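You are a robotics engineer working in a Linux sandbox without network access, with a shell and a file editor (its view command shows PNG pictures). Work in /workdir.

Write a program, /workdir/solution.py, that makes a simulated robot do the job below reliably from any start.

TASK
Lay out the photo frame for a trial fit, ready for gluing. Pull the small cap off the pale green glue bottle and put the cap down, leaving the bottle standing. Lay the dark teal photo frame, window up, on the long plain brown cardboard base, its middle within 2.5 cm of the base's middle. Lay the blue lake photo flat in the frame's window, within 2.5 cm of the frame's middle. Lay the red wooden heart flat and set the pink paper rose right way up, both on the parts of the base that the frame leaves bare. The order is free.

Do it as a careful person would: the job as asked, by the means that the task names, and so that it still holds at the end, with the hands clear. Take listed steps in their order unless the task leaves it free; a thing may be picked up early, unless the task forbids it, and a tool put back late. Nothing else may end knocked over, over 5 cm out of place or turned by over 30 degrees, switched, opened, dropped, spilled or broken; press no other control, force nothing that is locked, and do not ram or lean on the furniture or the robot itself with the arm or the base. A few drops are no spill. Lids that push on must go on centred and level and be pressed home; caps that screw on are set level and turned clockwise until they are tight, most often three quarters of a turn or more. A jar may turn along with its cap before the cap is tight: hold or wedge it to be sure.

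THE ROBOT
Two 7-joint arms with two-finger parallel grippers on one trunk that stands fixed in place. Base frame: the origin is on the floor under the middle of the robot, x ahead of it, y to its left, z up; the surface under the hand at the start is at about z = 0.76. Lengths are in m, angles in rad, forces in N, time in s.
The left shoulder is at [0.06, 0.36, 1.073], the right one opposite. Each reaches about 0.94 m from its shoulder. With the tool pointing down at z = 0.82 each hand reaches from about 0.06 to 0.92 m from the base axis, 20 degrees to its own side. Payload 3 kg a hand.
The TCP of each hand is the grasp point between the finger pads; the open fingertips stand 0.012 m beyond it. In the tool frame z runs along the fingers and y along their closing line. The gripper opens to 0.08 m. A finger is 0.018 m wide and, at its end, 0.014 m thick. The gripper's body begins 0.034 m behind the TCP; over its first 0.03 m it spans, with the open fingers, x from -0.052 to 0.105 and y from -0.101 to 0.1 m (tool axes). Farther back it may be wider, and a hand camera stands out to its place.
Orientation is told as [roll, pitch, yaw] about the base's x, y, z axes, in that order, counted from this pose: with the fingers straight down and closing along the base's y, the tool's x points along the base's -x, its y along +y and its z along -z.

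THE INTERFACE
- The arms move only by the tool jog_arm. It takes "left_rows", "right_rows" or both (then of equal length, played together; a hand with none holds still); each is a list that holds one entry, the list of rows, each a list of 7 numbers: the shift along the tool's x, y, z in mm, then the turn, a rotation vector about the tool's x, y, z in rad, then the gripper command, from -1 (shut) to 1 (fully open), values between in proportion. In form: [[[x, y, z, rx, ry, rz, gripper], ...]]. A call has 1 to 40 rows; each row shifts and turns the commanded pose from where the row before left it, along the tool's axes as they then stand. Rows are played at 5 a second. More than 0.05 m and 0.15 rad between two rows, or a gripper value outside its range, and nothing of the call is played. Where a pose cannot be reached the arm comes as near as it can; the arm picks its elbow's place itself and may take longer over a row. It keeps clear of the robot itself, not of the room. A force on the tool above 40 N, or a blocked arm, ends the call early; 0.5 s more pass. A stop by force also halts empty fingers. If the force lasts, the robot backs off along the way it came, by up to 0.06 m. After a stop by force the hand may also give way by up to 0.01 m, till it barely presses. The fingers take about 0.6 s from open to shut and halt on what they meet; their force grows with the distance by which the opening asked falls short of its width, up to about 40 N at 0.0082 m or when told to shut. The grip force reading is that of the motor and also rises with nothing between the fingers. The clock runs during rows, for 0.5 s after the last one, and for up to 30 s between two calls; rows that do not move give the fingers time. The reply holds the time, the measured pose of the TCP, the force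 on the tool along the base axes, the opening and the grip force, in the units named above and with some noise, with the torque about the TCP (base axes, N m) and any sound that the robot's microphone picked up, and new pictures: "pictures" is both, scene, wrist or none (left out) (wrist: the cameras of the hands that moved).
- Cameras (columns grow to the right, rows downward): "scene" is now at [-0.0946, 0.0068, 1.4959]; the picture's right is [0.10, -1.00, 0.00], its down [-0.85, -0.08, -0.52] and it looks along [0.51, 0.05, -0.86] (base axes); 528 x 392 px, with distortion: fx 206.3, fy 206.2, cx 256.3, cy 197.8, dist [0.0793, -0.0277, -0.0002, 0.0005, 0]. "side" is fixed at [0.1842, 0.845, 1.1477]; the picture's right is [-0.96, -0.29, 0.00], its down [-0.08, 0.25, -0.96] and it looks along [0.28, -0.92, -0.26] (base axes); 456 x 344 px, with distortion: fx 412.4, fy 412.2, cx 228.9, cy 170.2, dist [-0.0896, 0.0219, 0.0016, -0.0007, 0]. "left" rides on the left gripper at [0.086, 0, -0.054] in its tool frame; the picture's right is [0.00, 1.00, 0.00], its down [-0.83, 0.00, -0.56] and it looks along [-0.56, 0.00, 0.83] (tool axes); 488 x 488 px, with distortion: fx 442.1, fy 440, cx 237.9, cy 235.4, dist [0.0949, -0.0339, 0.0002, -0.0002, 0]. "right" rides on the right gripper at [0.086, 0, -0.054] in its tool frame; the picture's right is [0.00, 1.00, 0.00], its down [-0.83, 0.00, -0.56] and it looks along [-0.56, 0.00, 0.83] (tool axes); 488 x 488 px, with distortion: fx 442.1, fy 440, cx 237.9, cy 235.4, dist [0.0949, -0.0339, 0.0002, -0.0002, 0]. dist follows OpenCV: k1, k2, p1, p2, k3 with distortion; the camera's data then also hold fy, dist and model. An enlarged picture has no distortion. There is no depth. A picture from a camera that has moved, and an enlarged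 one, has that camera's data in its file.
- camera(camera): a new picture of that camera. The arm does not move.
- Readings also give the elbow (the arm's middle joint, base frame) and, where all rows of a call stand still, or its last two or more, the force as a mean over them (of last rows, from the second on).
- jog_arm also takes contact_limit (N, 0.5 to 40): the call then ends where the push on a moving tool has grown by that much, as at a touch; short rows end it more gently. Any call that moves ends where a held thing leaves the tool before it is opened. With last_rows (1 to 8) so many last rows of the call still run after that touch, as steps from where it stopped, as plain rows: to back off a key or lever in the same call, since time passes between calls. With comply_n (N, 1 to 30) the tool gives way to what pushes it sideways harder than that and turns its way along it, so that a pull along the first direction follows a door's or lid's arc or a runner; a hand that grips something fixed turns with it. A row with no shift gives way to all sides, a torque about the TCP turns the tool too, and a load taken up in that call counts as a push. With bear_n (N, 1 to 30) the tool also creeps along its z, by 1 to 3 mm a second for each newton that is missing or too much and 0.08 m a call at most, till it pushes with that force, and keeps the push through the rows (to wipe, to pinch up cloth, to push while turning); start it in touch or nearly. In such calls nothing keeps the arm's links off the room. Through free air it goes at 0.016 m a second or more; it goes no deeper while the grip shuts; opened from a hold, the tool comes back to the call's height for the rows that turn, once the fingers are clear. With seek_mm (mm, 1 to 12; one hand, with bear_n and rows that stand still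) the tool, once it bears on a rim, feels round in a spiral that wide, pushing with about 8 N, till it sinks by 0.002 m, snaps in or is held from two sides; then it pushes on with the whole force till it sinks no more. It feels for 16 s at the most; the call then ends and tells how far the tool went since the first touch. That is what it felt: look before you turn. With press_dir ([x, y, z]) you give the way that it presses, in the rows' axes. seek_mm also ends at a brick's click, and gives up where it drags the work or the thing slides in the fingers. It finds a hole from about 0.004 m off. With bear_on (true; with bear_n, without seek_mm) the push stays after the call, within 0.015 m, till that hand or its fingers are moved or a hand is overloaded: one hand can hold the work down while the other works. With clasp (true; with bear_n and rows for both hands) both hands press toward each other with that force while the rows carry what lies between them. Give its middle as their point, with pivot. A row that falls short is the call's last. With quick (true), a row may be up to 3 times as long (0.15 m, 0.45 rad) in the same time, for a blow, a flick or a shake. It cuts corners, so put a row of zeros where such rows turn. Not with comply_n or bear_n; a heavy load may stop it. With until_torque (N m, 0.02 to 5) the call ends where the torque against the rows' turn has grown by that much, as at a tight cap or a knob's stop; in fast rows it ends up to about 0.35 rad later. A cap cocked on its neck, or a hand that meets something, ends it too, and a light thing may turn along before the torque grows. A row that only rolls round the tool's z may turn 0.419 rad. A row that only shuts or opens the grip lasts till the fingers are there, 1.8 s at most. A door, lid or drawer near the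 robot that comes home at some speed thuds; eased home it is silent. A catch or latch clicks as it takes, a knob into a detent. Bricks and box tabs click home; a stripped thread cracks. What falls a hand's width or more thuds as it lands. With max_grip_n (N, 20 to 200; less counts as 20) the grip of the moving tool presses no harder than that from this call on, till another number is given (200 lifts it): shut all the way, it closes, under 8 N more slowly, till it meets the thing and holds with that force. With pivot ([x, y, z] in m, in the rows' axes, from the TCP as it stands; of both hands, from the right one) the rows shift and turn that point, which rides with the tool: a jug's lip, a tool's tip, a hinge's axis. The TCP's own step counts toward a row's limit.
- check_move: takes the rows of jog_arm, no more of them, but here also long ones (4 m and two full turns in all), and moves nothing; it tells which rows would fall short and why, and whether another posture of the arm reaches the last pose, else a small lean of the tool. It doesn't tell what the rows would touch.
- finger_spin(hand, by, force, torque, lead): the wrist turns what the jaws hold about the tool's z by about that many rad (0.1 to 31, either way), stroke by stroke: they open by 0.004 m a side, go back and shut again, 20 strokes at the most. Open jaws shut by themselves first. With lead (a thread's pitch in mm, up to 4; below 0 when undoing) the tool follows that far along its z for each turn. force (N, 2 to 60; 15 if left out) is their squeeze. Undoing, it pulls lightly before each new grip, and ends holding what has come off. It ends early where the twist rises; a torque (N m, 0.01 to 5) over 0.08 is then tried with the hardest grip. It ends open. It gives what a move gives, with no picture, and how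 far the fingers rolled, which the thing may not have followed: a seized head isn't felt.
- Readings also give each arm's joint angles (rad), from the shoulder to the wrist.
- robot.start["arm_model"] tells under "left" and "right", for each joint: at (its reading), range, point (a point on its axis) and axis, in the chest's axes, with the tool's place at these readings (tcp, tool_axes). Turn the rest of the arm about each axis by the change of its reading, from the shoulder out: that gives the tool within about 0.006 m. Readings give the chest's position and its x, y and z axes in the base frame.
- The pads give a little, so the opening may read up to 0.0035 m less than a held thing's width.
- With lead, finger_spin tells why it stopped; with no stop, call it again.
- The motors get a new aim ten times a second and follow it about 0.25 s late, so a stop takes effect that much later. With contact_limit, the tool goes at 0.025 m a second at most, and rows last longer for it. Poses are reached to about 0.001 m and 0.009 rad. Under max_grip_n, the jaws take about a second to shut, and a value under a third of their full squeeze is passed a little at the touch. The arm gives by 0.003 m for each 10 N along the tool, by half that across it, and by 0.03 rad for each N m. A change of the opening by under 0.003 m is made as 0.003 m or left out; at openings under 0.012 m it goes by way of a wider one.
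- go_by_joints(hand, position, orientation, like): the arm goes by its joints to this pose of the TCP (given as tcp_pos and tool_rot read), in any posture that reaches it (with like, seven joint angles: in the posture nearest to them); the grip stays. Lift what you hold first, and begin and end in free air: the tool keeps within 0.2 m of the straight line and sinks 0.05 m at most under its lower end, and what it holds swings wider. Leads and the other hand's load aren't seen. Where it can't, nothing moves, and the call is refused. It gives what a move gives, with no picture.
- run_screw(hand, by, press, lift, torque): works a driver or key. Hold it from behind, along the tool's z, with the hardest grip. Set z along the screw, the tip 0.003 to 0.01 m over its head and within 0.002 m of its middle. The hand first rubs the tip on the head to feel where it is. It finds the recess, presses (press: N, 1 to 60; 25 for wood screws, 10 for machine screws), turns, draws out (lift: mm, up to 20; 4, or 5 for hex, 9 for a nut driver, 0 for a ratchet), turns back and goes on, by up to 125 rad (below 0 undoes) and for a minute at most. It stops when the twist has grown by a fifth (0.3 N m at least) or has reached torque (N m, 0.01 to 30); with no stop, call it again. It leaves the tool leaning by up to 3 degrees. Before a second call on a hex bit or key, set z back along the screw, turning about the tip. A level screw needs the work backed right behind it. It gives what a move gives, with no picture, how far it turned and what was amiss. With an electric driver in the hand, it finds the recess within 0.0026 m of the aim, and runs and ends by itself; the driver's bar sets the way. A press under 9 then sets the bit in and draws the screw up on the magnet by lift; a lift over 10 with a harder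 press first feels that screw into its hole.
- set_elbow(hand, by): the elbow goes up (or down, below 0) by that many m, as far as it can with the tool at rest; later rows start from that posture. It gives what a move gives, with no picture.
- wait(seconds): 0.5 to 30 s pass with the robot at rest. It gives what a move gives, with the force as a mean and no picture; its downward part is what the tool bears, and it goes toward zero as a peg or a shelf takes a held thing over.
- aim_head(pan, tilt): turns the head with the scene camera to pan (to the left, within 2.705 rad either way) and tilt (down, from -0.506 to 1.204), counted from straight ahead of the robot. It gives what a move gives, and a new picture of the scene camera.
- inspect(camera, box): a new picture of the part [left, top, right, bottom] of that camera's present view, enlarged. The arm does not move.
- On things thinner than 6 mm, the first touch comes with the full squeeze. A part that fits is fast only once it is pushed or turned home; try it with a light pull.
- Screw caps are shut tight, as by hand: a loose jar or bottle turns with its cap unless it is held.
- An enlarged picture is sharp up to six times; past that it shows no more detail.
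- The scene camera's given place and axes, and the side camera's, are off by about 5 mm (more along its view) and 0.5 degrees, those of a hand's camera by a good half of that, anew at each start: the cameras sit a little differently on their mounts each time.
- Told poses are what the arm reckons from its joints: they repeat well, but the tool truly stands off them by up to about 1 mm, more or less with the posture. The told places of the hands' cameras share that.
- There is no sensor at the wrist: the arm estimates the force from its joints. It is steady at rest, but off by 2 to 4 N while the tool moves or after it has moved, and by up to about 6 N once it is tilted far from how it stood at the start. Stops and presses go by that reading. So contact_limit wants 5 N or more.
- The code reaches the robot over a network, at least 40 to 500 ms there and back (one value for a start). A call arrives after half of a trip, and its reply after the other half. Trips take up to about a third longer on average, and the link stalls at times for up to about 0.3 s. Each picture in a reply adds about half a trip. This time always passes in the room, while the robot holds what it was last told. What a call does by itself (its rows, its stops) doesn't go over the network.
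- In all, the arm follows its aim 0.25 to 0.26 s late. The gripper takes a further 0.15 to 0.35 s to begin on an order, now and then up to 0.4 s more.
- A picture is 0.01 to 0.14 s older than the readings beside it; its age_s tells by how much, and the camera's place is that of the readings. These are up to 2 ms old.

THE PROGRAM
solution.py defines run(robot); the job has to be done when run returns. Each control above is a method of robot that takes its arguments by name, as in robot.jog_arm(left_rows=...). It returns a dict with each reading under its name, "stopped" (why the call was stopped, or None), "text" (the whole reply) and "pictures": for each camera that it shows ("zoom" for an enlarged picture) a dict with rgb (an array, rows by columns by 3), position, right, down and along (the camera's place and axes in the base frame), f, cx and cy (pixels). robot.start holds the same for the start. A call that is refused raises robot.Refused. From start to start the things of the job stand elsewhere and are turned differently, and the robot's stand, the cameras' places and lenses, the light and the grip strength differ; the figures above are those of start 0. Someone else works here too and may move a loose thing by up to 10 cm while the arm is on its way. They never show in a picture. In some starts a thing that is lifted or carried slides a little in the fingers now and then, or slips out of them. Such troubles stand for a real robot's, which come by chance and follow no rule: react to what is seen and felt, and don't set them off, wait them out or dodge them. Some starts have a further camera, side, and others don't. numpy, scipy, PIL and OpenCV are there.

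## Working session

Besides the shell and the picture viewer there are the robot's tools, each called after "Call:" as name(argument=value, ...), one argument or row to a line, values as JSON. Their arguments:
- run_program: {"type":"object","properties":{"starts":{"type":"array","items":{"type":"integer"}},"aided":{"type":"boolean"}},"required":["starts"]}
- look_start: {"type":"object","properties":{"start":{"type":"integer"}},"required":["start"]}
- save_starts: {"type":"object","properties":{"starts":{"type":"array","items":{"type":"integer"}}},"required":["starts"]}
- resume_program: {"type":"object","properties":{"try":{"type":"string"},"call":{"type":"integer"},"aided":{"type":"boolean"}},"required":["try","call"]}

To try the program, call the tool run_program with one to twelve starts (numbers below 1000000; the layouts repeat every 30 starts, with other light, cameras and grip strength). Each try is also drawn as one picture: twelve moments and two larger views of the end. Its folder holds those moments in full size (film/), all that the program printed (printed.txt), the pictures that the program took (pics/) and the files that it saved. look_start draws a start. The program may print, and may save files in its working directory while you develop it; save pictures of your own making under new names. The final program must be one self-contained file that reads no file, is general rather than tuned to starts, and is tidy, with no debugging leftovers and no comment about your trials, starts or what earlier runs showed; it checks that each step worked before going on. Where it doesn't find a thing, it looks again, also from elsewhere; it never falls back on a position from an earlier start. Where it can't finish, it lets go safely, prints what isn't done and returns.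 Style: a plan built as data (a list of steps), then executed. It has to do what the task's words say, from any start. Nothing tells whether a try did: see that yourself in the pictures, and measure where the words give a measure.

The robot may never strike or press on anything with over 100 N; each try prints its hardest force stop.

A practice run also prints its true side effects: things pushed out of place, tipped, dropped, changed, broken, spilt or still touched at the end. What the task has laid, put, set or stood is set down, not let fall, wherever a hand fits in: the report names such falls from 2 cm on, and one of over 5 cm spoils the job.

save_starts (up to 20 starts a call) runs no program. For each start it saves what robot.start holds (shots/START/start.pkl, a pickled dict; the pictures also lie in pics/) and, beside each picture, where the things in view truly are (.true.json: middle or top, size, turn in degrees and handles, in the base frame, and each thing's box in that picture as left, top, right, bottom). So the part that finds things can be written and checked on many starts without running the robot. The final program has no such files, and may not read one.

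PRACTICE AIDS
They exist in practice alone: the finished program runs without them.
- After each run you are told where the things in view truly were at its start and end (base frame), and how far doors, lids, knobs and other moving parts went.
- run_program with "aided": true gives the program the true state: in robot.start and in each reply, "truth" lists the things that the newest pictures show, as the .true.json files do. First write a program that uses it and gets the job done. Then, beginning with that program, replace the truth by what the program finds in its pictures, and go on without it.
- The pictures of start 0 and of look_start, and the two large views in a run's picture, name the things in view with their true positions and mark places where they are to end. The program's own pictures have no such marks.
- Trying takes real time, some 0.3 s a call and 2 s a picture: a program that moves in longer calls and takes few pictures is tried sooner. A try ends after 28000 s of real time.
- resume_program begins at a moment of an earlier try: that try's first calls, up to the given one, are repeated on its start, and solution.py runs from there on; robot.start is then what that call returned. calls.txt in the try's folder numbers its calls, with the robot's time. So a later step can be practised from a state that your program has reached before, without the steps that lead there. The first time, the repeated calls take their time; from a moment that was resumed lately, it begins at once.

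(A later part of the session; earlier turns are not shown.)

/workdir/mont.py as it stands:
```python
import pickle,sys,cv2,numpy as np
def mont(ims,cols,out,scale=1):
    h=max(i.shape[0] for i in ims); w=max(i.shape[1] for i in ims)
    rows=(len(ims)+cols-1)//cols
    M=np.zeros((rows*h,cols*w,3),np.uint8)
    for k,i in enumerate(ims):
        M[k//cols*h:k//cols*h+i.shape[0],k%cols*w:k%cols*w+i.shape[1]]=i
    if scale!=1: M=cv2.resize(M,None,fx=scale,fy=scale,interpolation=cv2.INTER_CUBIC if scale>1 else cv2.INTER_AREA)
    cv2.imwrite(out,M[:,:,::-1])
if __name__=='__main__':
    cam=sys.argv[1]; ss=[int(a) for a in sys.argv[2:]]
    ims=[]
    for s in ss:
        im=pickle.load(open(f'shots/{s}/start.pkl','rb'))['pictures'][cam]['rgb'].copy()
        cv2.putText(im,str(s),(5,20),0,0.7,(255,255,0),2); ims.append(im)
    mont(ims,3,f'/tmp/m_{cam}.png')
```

View /tmp/m_scene.png

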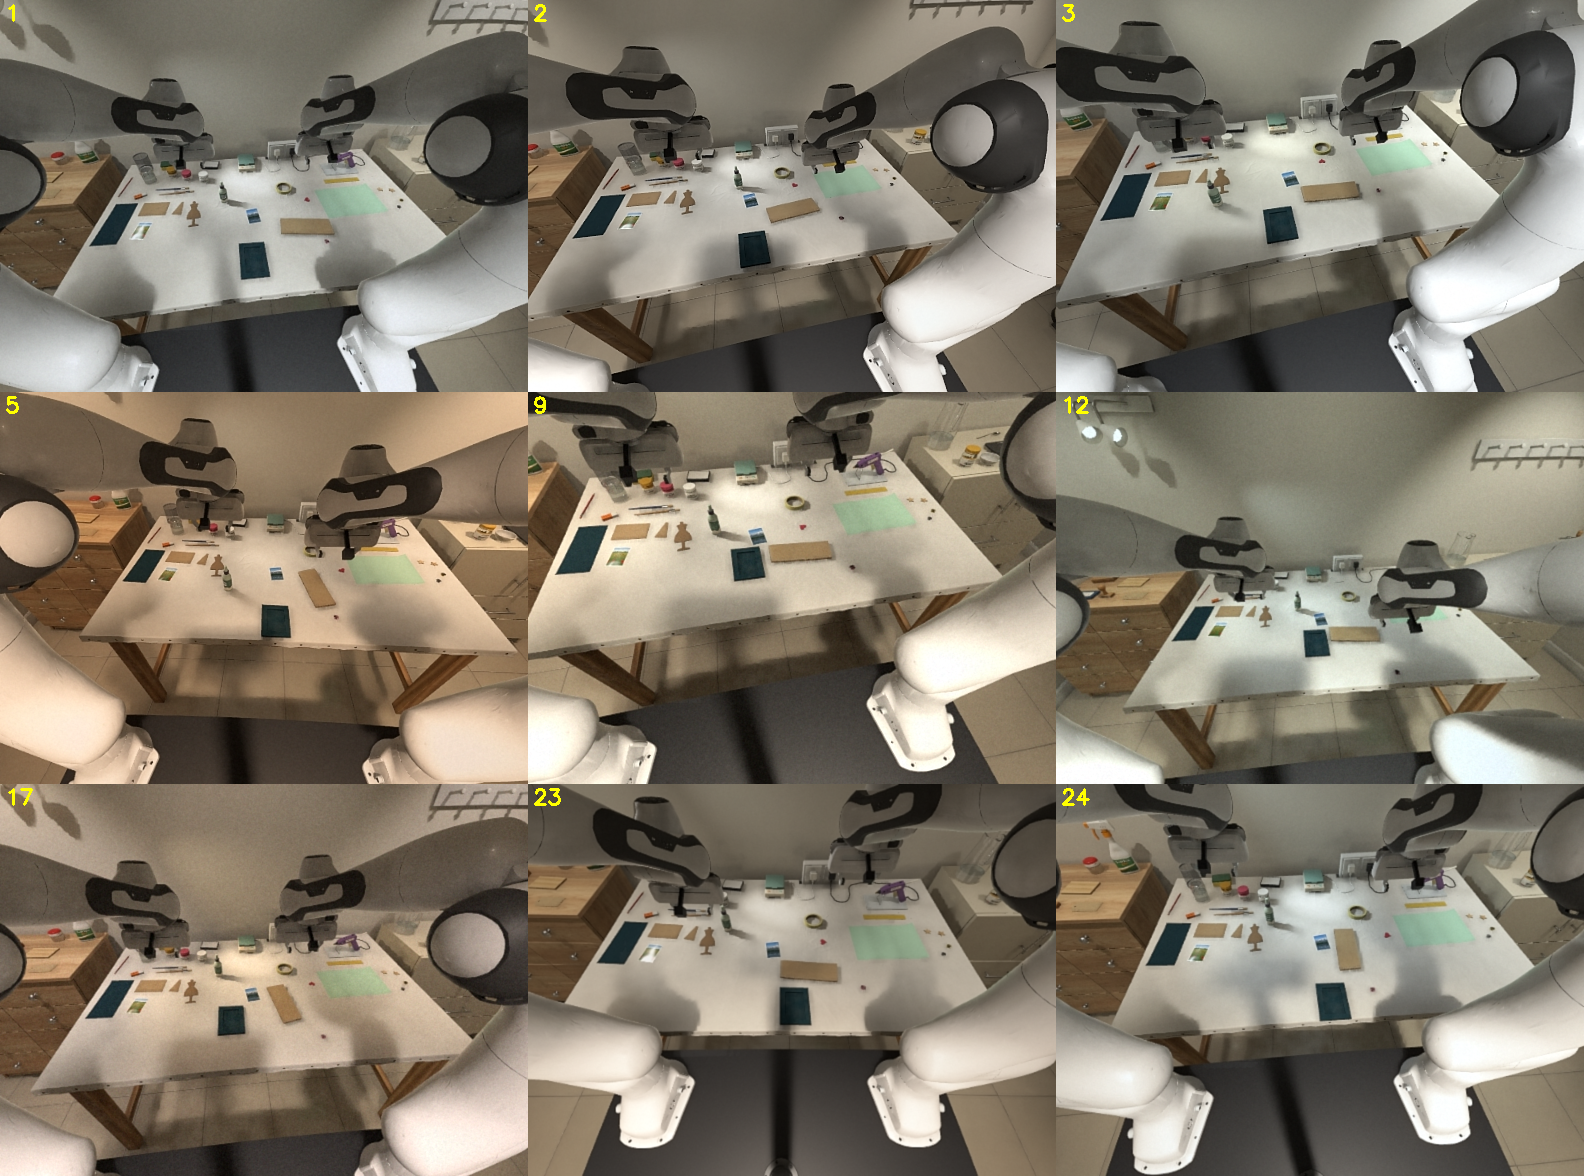

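View /tmp/m_right.png

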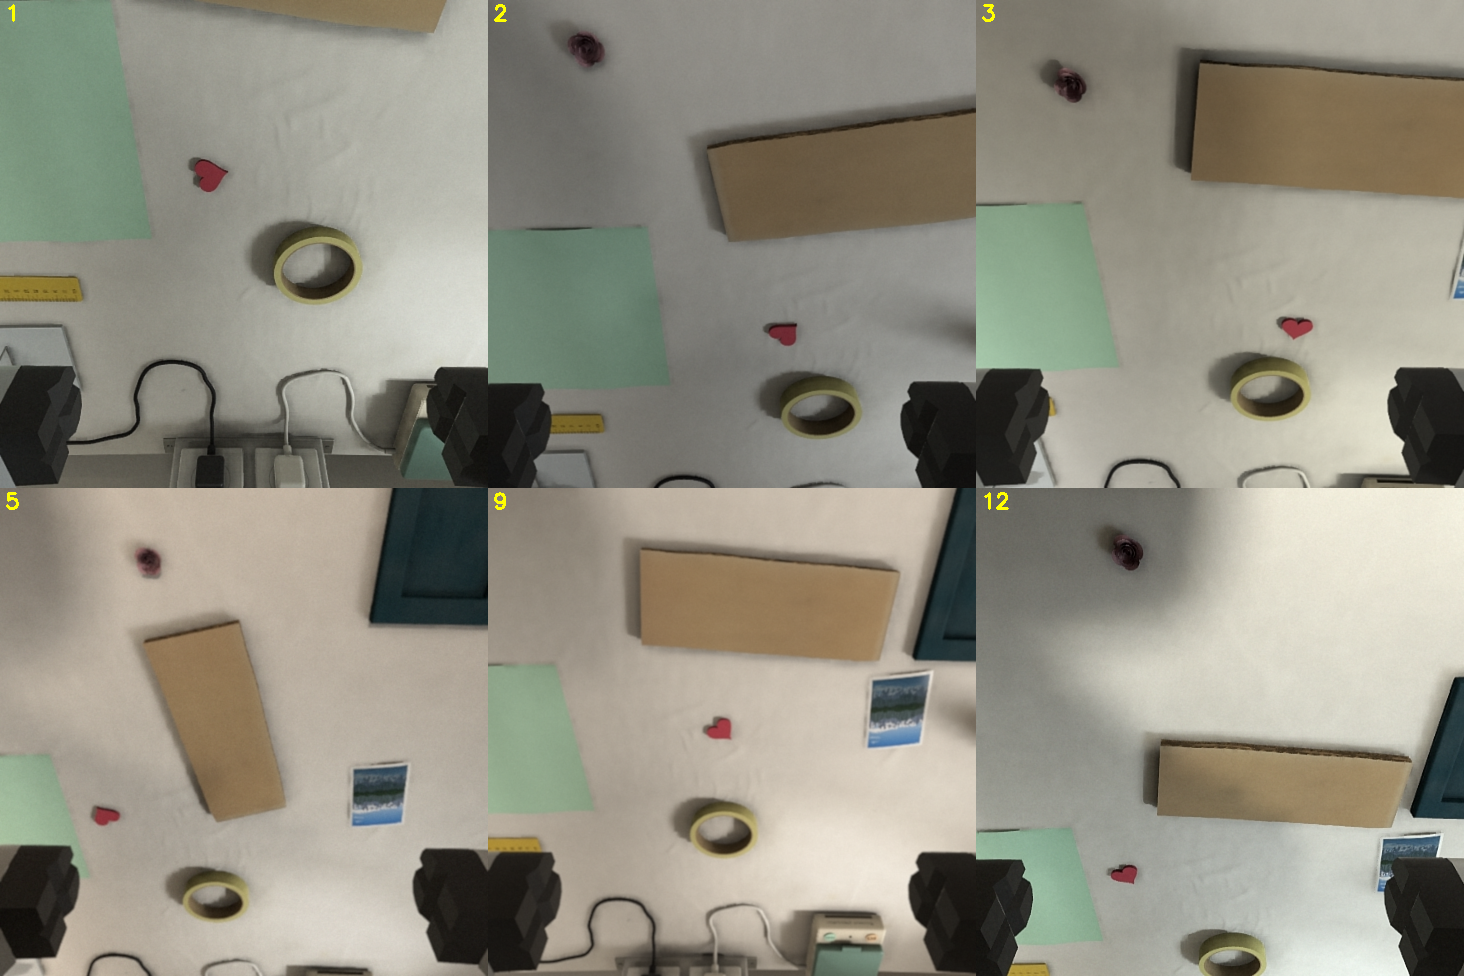

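View /tmp/m_left.png

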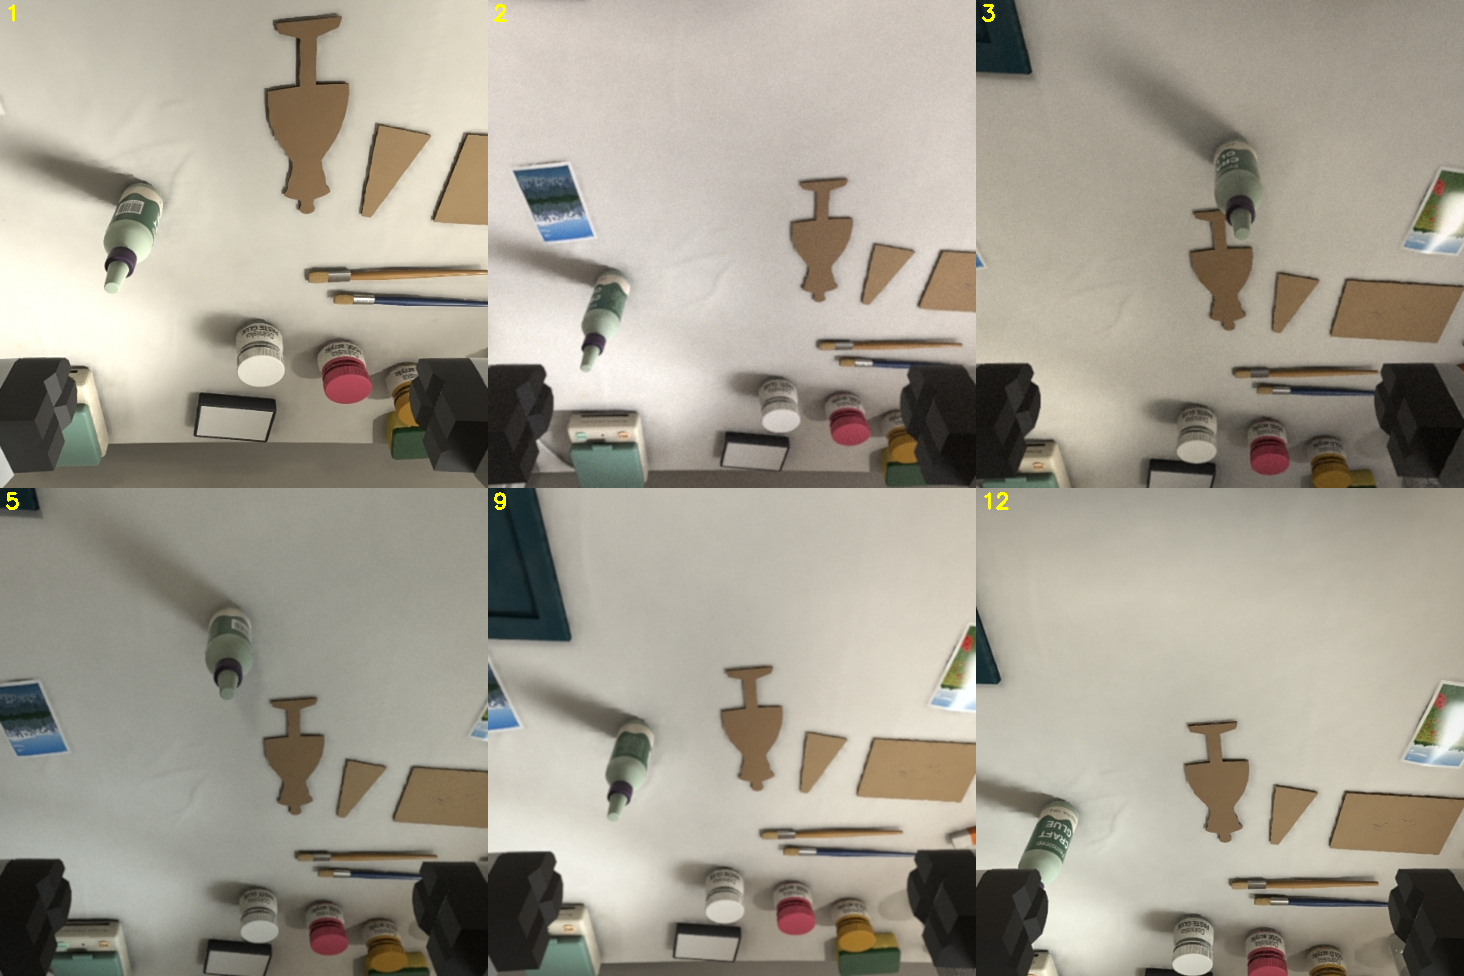

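```bash
mkdir -p /workdir/dev && cd /workdir/dev && cat > xlib.py <<'E'
import numpy as np, cv2, time, pickle
from scipy.spatial.transform import Rotation as Rot
R0=np.diag([-1.,1.,-1.])
def rpy2R(r): return Rot.from_euler('xyz',r).as_matrix()@R0
def R2rpy(R): return Rot.from_matrix(R@R0.T).as_euler('xyz')
def rv(v): return Rot.from_rotvec(v).as_matrix()
def Rz(a): return rv([0,0,a])
def unit(v): v=np.asarray(v,float); return v/np.linalg.norm(v)
def frame_zy(z,y):
    z=unit(z); y=np.asarray(y,float); y=unit(y-z*(y@z)); return np.column_stack([np.cross(y,z),y,z])
D=np.radians
class X:
    def __init__(s,robot):
        s.r=robot; s.last=robot.start
        s.grip={h:(1.0 if robot.start[h+'_opening']>0.078 else robot.start[h+'_opening']/0.04-1) for h in('left','right')}
        s.truth={}
        s.note(robot.start)
    def note(s,rep):
        if 'left_tcp_pos' in rep: s.last=rep
        tr=rep.get('truth')
        if tr:
            if isinstance(tr,dict): tr=tr.get('things',tr)
            for t in tr:
                if 'centre' in t: s.truth[t['name']]=t
        return rep
    def pose(s,h): return np.array(s.last[h+'_tcp_pos']),rpy2R(s.last[h+'_tool_rot'])
    def rows(s,h,way,step=0.04,turn=0.13,grip=None):
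        p,R=s.pose(h); out=[]; g=s.grip[h] if grip is None else grip
        for p1,R1 in way:
            p1=p if p1 is None else np.array(p1,float); R1=R if R1 is None else R1
            w=Rot.from_matrix(R.T@R1).as_rotvec()
            n=int(max(1,np.ceil(np.linalg.norm(p1-p)/step),np.ceil(np.linalg.norm(w)/turn)))
            d=(p1-p)/n
            for k in range(n):
                out.append([*(1000*R.T@d),*(w/n),g]); R=R@rv(w/n)
            p,R=p1,R1
        return [[float(v) for v in r] for r in out]
    def go(s,h,p=None,R=None,grip=None,step=0.04,turn=0.13,way=None,still=0,v=True,**kw):
        if grip is not None: s.grip[h]=grip
        way=way or [(p,R)]
        rows=s.rows(h,way,step,turn)+[[0,0,0,0,0,0,s.grip[h]]]*still
        pics=kw.pop('pictures',None)
        while rows:
            k=dict(kw)
            if len(rows)<=40 and pics: k['pictures']=pics
            rep=s.note(s.r.jog_arm(**{h+'_rows':[rows[:40]]},**k)); rows=rows[40:]
            if rep['stopped']: break
        if v: s.show(h,rep,way[-1][0])
        return rep
    def show(s,h,rep,want=None):
        print(f"t={rep['t']} {h} p={rep[h+'_tcp_pos']} rot={rep[h+'_tool_rot']} F={rep[h+'_contact_force']} op={rep[h+'_opening']} gf={rep[h+'_grip_force']} stop={rep['stopped']}", '' if want is None else 'err '+str(np.round(1000*(np.array(rep[h+'_tcp_pos'])-want),1)))
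    def jaw(s,h,width,n=1,**kw):
        s.grip[h]=float(np.clip(width/0.04-1,-1,1))
        rep=s.note(s.r.jog_arm(**{h+'_rows':[[[0,0,0,0,0,0,s.grip[h]]]*n]},**kw)); s.show(h,rep); return rep
    def cam(s,c): return s.note(s.r.camera(camera=c))['pictures'][c]
    def zoom(s,c,pic,P,half):
        u,v=project(pic,np.array([P]))[0]; H,W=pic['rgb'].shape[:2]
        b=[int(max(0,u-half)),int(max(0,v-half*H/W)),int(min(W,u+half)),int(min(H,v+half*H/W))]
        return s.note(s.r.inspect(camera=c,box=b))['pictures']['zoom']
def project(pic,P):
    d=np.asarray(P,float)-pic['position']
    z=d@pic['along']; x=d@pic['right']/z; y=d@pic['down']/z
    k=pic.get('dist')
    if k is not None:
        r2=x*x+y*y; g=1+k[0]*r2+k[1]*r2**2+k[4]*r2**3
        x,y=x*g+2*k[2]*x*y+k[3]*(r2+2*x*x), y*g+k[2]*(r2+2*y*y)+2*k[3]*x*y
    return np.stack([pic['cx']+pic['f']*x,pic['cy']+pic.get('fy',pic['f'])*y],-1)
CAM_P=np.array([0.086,0,-0.054]); CAM_A=unit([-0.5625,0,0.8268])
def view_pose(P,dist,R):
    return np.array(P)-R@(CAM_P+CAM_A*dist)
E
cat > e1.py <<'E'
def run(robot):
    x=X(robot)
    print(robot.start.get('truth'))
    T=x.truth
    Rv=rpy2R([0,D(20),0])
    ph=np.array(T['lake photo']['centre']); fr=np.array(T['photo frame']['centre'])
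    rep=x.go('right',view_pose(ph,0.17,rpy2R([0,0,0])),rpy2R([0,0,0]),pictures='wrist')
    print(rep['text']); print({k:v for k,v in rep.items() if k not in('text','pictures','truth')})
    pic=rep['pictures']['right']
    z=x.zoom('right',pic,ph,130); print({k:v for k,v in z.items() if k!='rgb'},z['rgb'].shape)
    R=rpy2R([0,D(-25),D(90)])
    rep=x.go('right',view_pose(ph,0.19,R),R,pictures='wrist')
    x.zoom('right',rep['pictures']['right'],ph,130)
    sd=x.cam('side'); x.zoom('side',sd,ph,45); x.zoom('side',sd,x.pose('right')[0]+[0,0,0.03],70)
    x.zoom('side',sd,T['glue bottle']['centre'],70)
    x.zoom('side',sd,T['photo frame']['centre'],55)
    R=rpy2R([0,D(25),0])
    x.go('right',x.pose('right')[0]+[0,0,0.1])
    rep=x.go('right',view_pose(fr,0.24,R),R,pictures='wrist')
    R=rpy2R([0,0,0])
    rep=x.go('right',view_pose(fr,0.22,R),R,pictures='wrist')
    ro=np.array(T['rolled paper rose']['centre'])
    rep=x.go('right',view_pose(ro,0.15,R),R,pictures='wrist')
    x.zoom('right',rep['pictures']['right'],ro,60)
    R=rpy2R([0,D(30),0])
    rep=x.go('right',view_pose(T['cardboard base']['centre'],0.3,R),R,pictures='both')
    sc=rep['pictures']['scene']
    x.zoom('scene',sc,[0.5,-0.05,0.76],110)
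    r=robot.check_move(right_rows=[[[0,0,0,0,0,0,1],[-600,0,0,0,0,0,1]]]); print(r['text']); print({k:v for k,v in r.items() if k not in('text','pictures','truth')})
E
cat > mk.sh <<'E'
#!/bin/bash
cd /workdir/dev; cat "$@" > /workdir/solution.py
E
chmod +x mk.sh; ./mk.sh xlib.py e1.py
```

```text
(no output)
```

Call:
run_program(
  starts=[0],
  aided=true,
)

```text
start 0: the program ran to its end; ended at 23 s after 17 calls; force stops 0; side effects: none; picture: runs/003_start0/film.png
truly, at the start (base frame, m): glue bottle middle [0.503, 0.26, 0.824], turned 53.0 degrees; photo frame middle [0.464, 0.041, 0.765], turned -90.0 degrees; cardboard base top [0.54, -0.184, 0.77], turned 87.0 degrees; lake photo middle [0.6, -0.06, 0.761], its own corners [[0.548, -0.034, 0.76], [0.556, -0.098, 0.76], [0.652, -0.086, 0.76], [0.644, -0.023, 0.76]], 100% lying open; wooden heart middle [0.588, -0.29, 0.762], turned -76.0 degrees; cardboard base middle [0.542, -0.185, 0.765], turned 91.0 degrees; rolled paper rose middle [0.339, -0.341, 0.766], turned -109.0 degrees; glue bottle cap middle [0.503, 0.26, 0.88], turned 53.0 degrees; cardboard dress cut-out middle [0.655, 0.235, 0.762], turned -85.0 degrees; cardboard strut middle [0.7, 0.31, 0.762], turned -102.0 degrees; marked backing board middle [0.71, 0.435, 0.762], turned -4.0 degrees; poppies photo middle [0.575, 0.46, 0.762], its own corners [[0.532, 0.499, 0.76], [0.522, 0.436, 0.76], [0.618, 0.421, 0.76], [0.628, 0.484, 0.76]], 100% lying open; glue brush middle [0.816, 0.343, 0.765], turned -86.0 degrees; paint brush middle [0.854, 0.373, 0.765], turned -93.0 degrees; glue pot lid middle [0.915, 0.2, 0.807], turned -90.0 degrees; masking tape roll middle [0.78, -0.25, 0.769], turned -90.0 degrees
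truly, at the end (base frame, m): glue bottle middle [0.503, 0.26, 0.824], turned 53.0 degrees; photo frame middle [0.464, 0.041, 0.765], turned -90.0 degrees; cardboard base top [0.54, -0.184, 0.77], turned 87.0 degrees; lake photo middle [0.6, -0.06, 0.761], its own corners [[0.548, -0.034, 0.76], [0.556, -0.098, 0.76], [0.652, -0.086, 0.76], [0.644, -0.023, 0.76]], 100% lying open; wooden heart middle [0.588, -0.29, 0.762], turned -76.0 degrees; cardboard base middle [0.542, -0.185, 0.765], turned 91.0 degrees; rolled paper rose middle [0.339, -0.341, 0.766], turned -109.0 degrees; glue bottle cap middle [0.503, 0.26, 0.88], turned 53.0 degrees; masking tape roll middle [0.78, -0.25, 0.769], turned -90.0 degrees; cardboard dress cut-out middle [0.655, 0.235, 0.762], turned -85.0 degrees; cardboard strut middle [0.7, 0.31, 0.762], turned -102.0 degrees; marked backing board middle [0.71, 0.435, 0.762], turned -4.0 degrees; poppies photo middle [0.575, 0.46, 0.762], its own corners [[0.532, 0.499, 0.76], [0.522, 0.436, 0.76], [0.618, 0.421, 0.76], [0.628, 0.484, 0.76]], 100% lying open; glue brush middle [0.816, 0.343, 0.765], turned -86.0 degrees; paint brush middle [0.854, 0.373, 0.765], turned -93.0 degrees; glue pot lid middle [0.915, 0.2, 0.807], turned -90.0 degrees
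 [0.2669, -0.2731, 1.3099]
right joints allow a turn about the tool's z of: [2.094, -4.712]
chest position: [-0.0, -0.0002, 1.073]
chest axes: [[1.0, 0.0001, 0.0001], [-0.0001, 1.0, 0.0001], [-0.0001, -0.0001, 1.0]]
head pan, tilt: [0.098, 1.028]
{'stopped': None, 't': 2.3, 'left_tcp_pos': [0.6295, 0.2818, 1.0749], 'left_tool_rot': [0.0, 0.0, 0.0], 'left_contact_force': [0.4, -0.1, -0.5], 'left_torque': [-0.06, 0.12, -0.1], 'left_opening': 0.08, 'left_grip_force': 0.0, 'left_joint angles': [0.087, 0.079, 0.051, 1.96, -0.005, 1.103, 0.14], 'left_elbow': [0.1659, 0.347, 1.3819], 'right_tcp_pos': [0.5899, -0.0606, 0.8482], 'right_tool_rot': [-0.002, 0.0, 0.002], 'right_contact_force': [0.8, -0.7, 0.0], 'right_torque': [0.3, 0.17, 0.07], 'right_opening': 0.08, 'right_grip_force': 0.0, 'right_joint angles': [0.326, 0.506, 0.192, 1.993, -0.154, 0.656, 0.614], 'right_elbow': [0.2669, -0.2731, 1.3099], "right joints allow a turn about the tool's z of": [2.094, -4.712], 'chest position': [-0.0, -0.0002, 1.073], 'chest axes': [[1.0, 0.0001, 0.0001], [-0.0001, 1.0, 0.0001], [-0.0001, -0.0001, 1.0]], 'head pan, tilt': [0.098, 1.028]}
{'position': array([ 0.5052, -0.0602,  0.901 ]), 'right': array([-7.0e-04,  1.0e+00,  1.1e-03]), 'down': array([0.8266, 0.    , 0.5629]), 'along': array([ 0.5629,  0.0012, -0.8266]), 'f': 832.5, 'cx': 241.9, 'cy': 244.7, 'age_s': 0.039} (488, 488, 3)
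t=6.3 right p=[0.6002, -0.1215, 0.8451] rot=[-0.007, -0.438, 1.578] F=[0.4, 0.8, -0.2] op=0.08 gf=0.1 stop=None err [ 0.2  1.  -0.5]
t=10.4 right p=[0.6008, -0.1219, 0.9452] rot=[-0.007, -0.436, 1.57] F=[-0.4, 0.9, -2.5] op=0.08 gf=0.1 stop=None err [ 0.6 -0.4  0.1]
t=14.0 right p=[0.4797, 0.0409, 0.9177] rot=[0.001, 0.441, 0.002] F=[0.3, -1.9, 0.4] op=0.08 gf=0.0 stop=None err [-0.9 -0.1  1.1]
t=15.8 right p=[0.4271, 0.0407, 0.8924] rot=[0.004, 0.002, -0.005] F=[0.1, 1.2, -1.1] op=0.08 gf=0.0 stop=None err [ 0.8 -0.3 -0.5]
t=19.4 right p=[0.3413, -0.3414, 0.8371] rot=[0.002, -0.002, 0.0] F=[0.6, 3.1, -0.4] op=0.08 gf=0.0 stop=None err [ 0.7 -0.4  1.1]
t=22.4 right p=[0.5667, -0.1829, 0.9739] rot=[-0.011, 0.525, 0.003] F=[-0.5, -0.8, -1.7] op=0.08 gf=0.0 stop=None err [-0.7  2.1 -0.5]
right hand would fall short: row 2 (row 2: the arm is stretched; short by 0.411 m and 0.0 rad; no clear posture reaches the last pose from here)
{'stopped': None, 'right hand would fall short': 'row 2 (row 2: the arm is stretched; short by 0.411 m and 0.0 rad; no clear posture reaches the last pose from here)'}
```

```bash
cd /workdir; ls runs/003_start0 runs/003_start0/pics runs/003_start0/film; cat runs/003_start0/calls.txt; cat > dev/mm.py <<'E'
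import sys,cv2,glob,os,numpy as np
sys.path.insert(0,'/workdir')
from mont import mont
args=sys.argv[1:]
cols=int(args[0]); scale=float(args[1]); fs=[]
for a in args[2:]: fs+=sorted(glob.glob(a))
ims=[]
for f in fs:
    im=cv2.imread(f)[:,:,::-1].copy(); cv2.putText(im,os.path.basename(f)[:-4],(5,20),0,0.6,(255,255,0),2); ims.append(im)
mont(ims,cols,'/tmp/m.png',scale)
E
python3 dev/mm.py 4 1 'runs/003_start0/pics/00[1-9]*.png' 'runs/003_start0/pics/01*.png'
```

```text
runs/003_start0:
calls.txt
film
film.png
pics
printed.txt
solution.py

runs/003_start0/film:
00_0s.png
01_0s.png
02_6s.png
03_6s.png
04_14s.png
05_14s.png
06_19s.png
07_19s.png
08_22s.png
09_22s.png
10_23s.png
11_23s.png

runs/003_start0/pics:
000_left.json
000_left.png
000_right.json
000_right.png
000_scene.json
000_scene.png
000_side.json
000_side.png
001_right.json
001_right.png
002_zoom.json
002_zoom.png
003_right.json
003_right.png
005_zoom.json
005_zoom.png
006_side.json
006_side.png
007_zoom.json
007_zoom.png
008_zoom.json
008_zoom.png
009_zoom.json
009_zoom.png
010_zoom.json
010_zoom.png
012_right.json
012_right.png
014_right.json
014_right.png
015_right.json
015_right.png
017_zoom.json
017_zoom.png
018_right.json
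018_right.png
018_scene.json
018_scene.png
019_zoom.json
019_zoom.png
1 2.3 s jog_arm
2 2.7 s inspect
3 6.3 s jog_arm
4 6.7 s inspect
5 7.1 s camera
6 7.5 s inspect
7 7.9 s inspect
8 8.4 s inspect
9 8.8 s inspect
10 10.4 s jog_arm
11 14.0 s jog_arm
12 15.8 s jog_arm
13 19.4 s jog_arm
14 19.8 s inspect
15 22.4 s jog_arm
16 22.9 s inspect
17 23.3 s check_move
```

View /tmp/m.png

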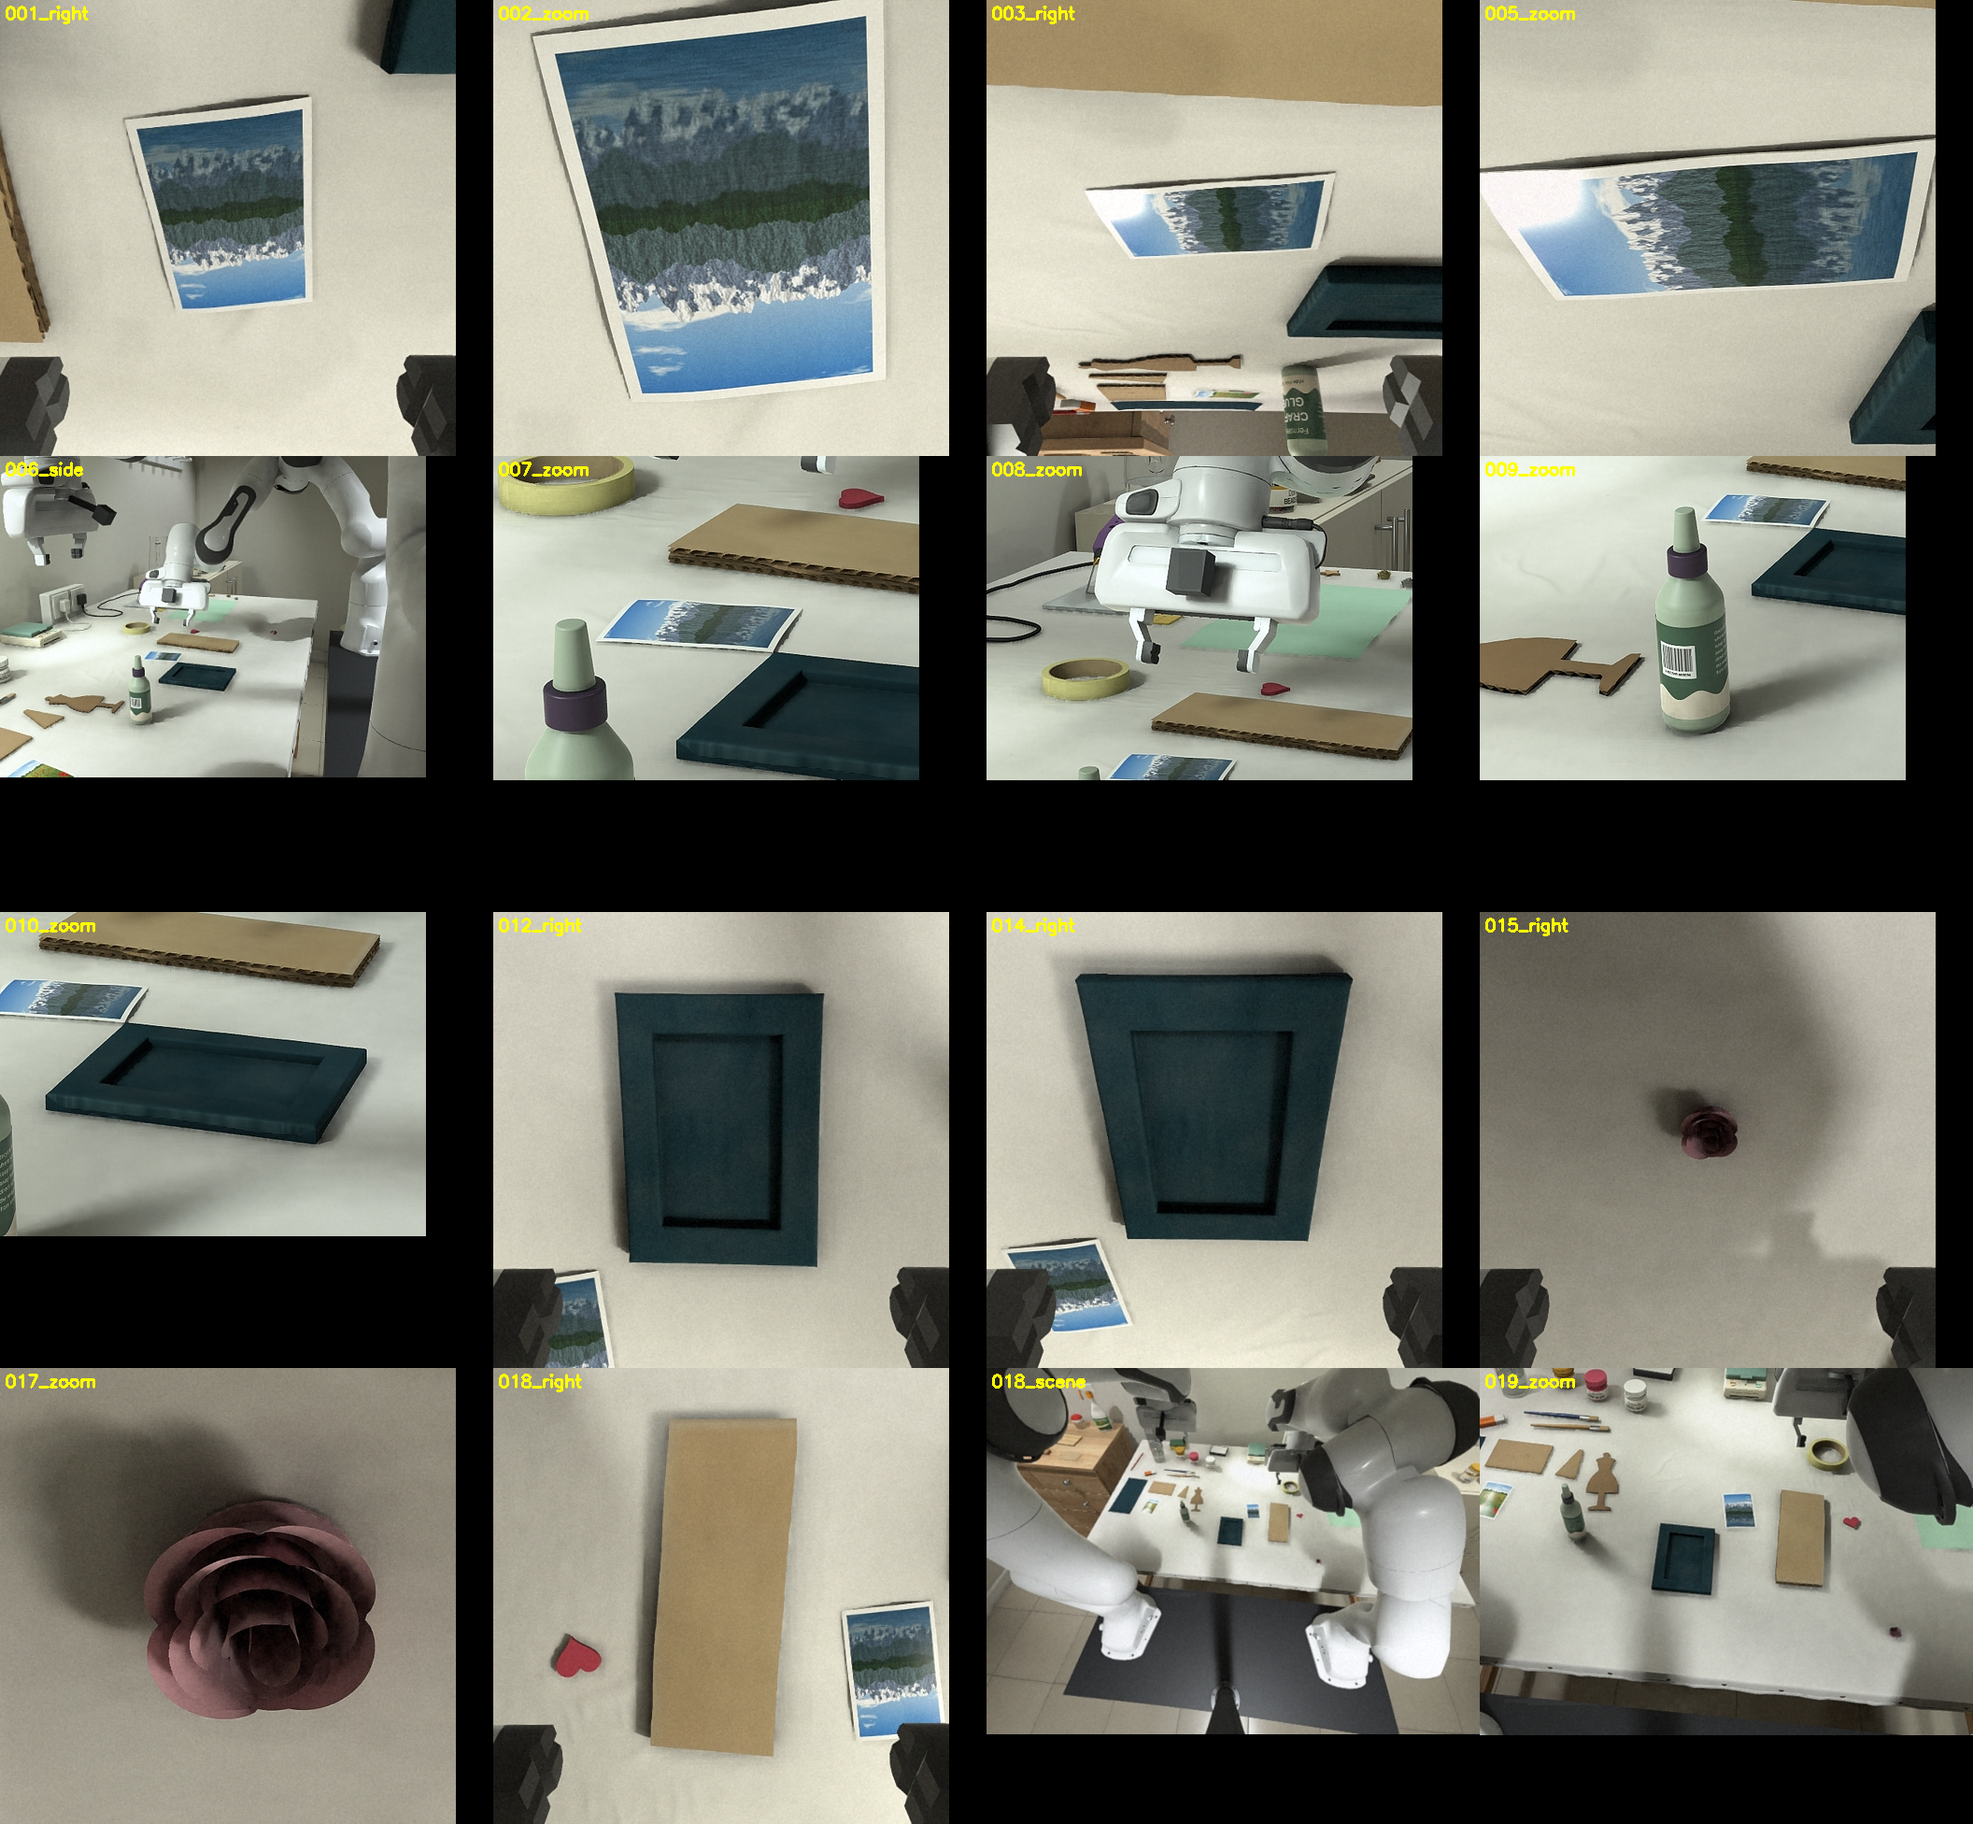

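```bash
cd /workdir/dev; cat > rect.py <<'E'
import sys,json,pickle,cv2,numpy as np
from xlib import *
sys.path.insert(0,'/workdir')
from mont import mont
def load(png):
    d=json.load(open(png[:-4]+'.json')); d={k:(np.array(v) if isinstance(v,list) else v) for k,v in d.items()}
    d['rgb']=cv2.imread(png)[:,:,::-1].copy(); return d
def ortho(pic,x0,x1,y0,y1,z,res,grid=None):
    xs=np.arange(x1,x0,-res); ys=np.arange(y1,y0,-res)
    Xg,Yg=np.meshgrid(xs,ys,indexing='ij')
    uv=project(pic,np.stack([Xg,Yg,np.full_like(Xg,z)],-1)).astype(np.float32)
    im=cv2.remap(pic['rgb'],uv[...,0],uv[...,1],cv2.INTER_LINEAR)
    if grid:
        for x in np.arange(np.ceil(x0/grid)*grid,x1,grid):
            r=int(round((x1-x)/res)); cv2.line(im,(0,r),(12,r),(255,0,0),1); cv2.putText(im,f'{x:.2f}',(14,r+4),0,0.35,(255,0,0),1)
            im[min(r,len(im)-1),::6]=(255,0,0)
        for y in np.arange(np.ceil(y0/grid)*grid,y1,grid):
            c=int(round((y1-y)/res)); cv2.putText(im,f'{y:.2f}',(c-12,12),0,0.35,(255,0,0),1); im[::6,min(c,im.shape[1]-1)]=(255,0,0)
    return im
if __name__=='__main__':
    ims=[]
    for s in (0,23,5,24):
        p=pickle.load(open(f'../shots/{s}/start.pkl','rb'))['pictures']['scene']
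        ims.append(ortho(p,-0.05,1.1,-0.6,0.6,0.76 if s!=24 else 0.74,0.002,0.1))
    p=load('../runs/003_start0/pics/012_right.png')
    ims.append(ortho(p,0.37,0.56,-0.03,0.11,0.77,0.0003,0.02))
    p=load('../runs/003_start0/pics/018_right.png')
    ims.append(ortho(p,0.41,0.68,-0.32,-0.02,0.77,0.0005,0.02))
    mont(ims,3,'/tmp/m.png')
E
python3 rect.py
```

```text
(no output)
```

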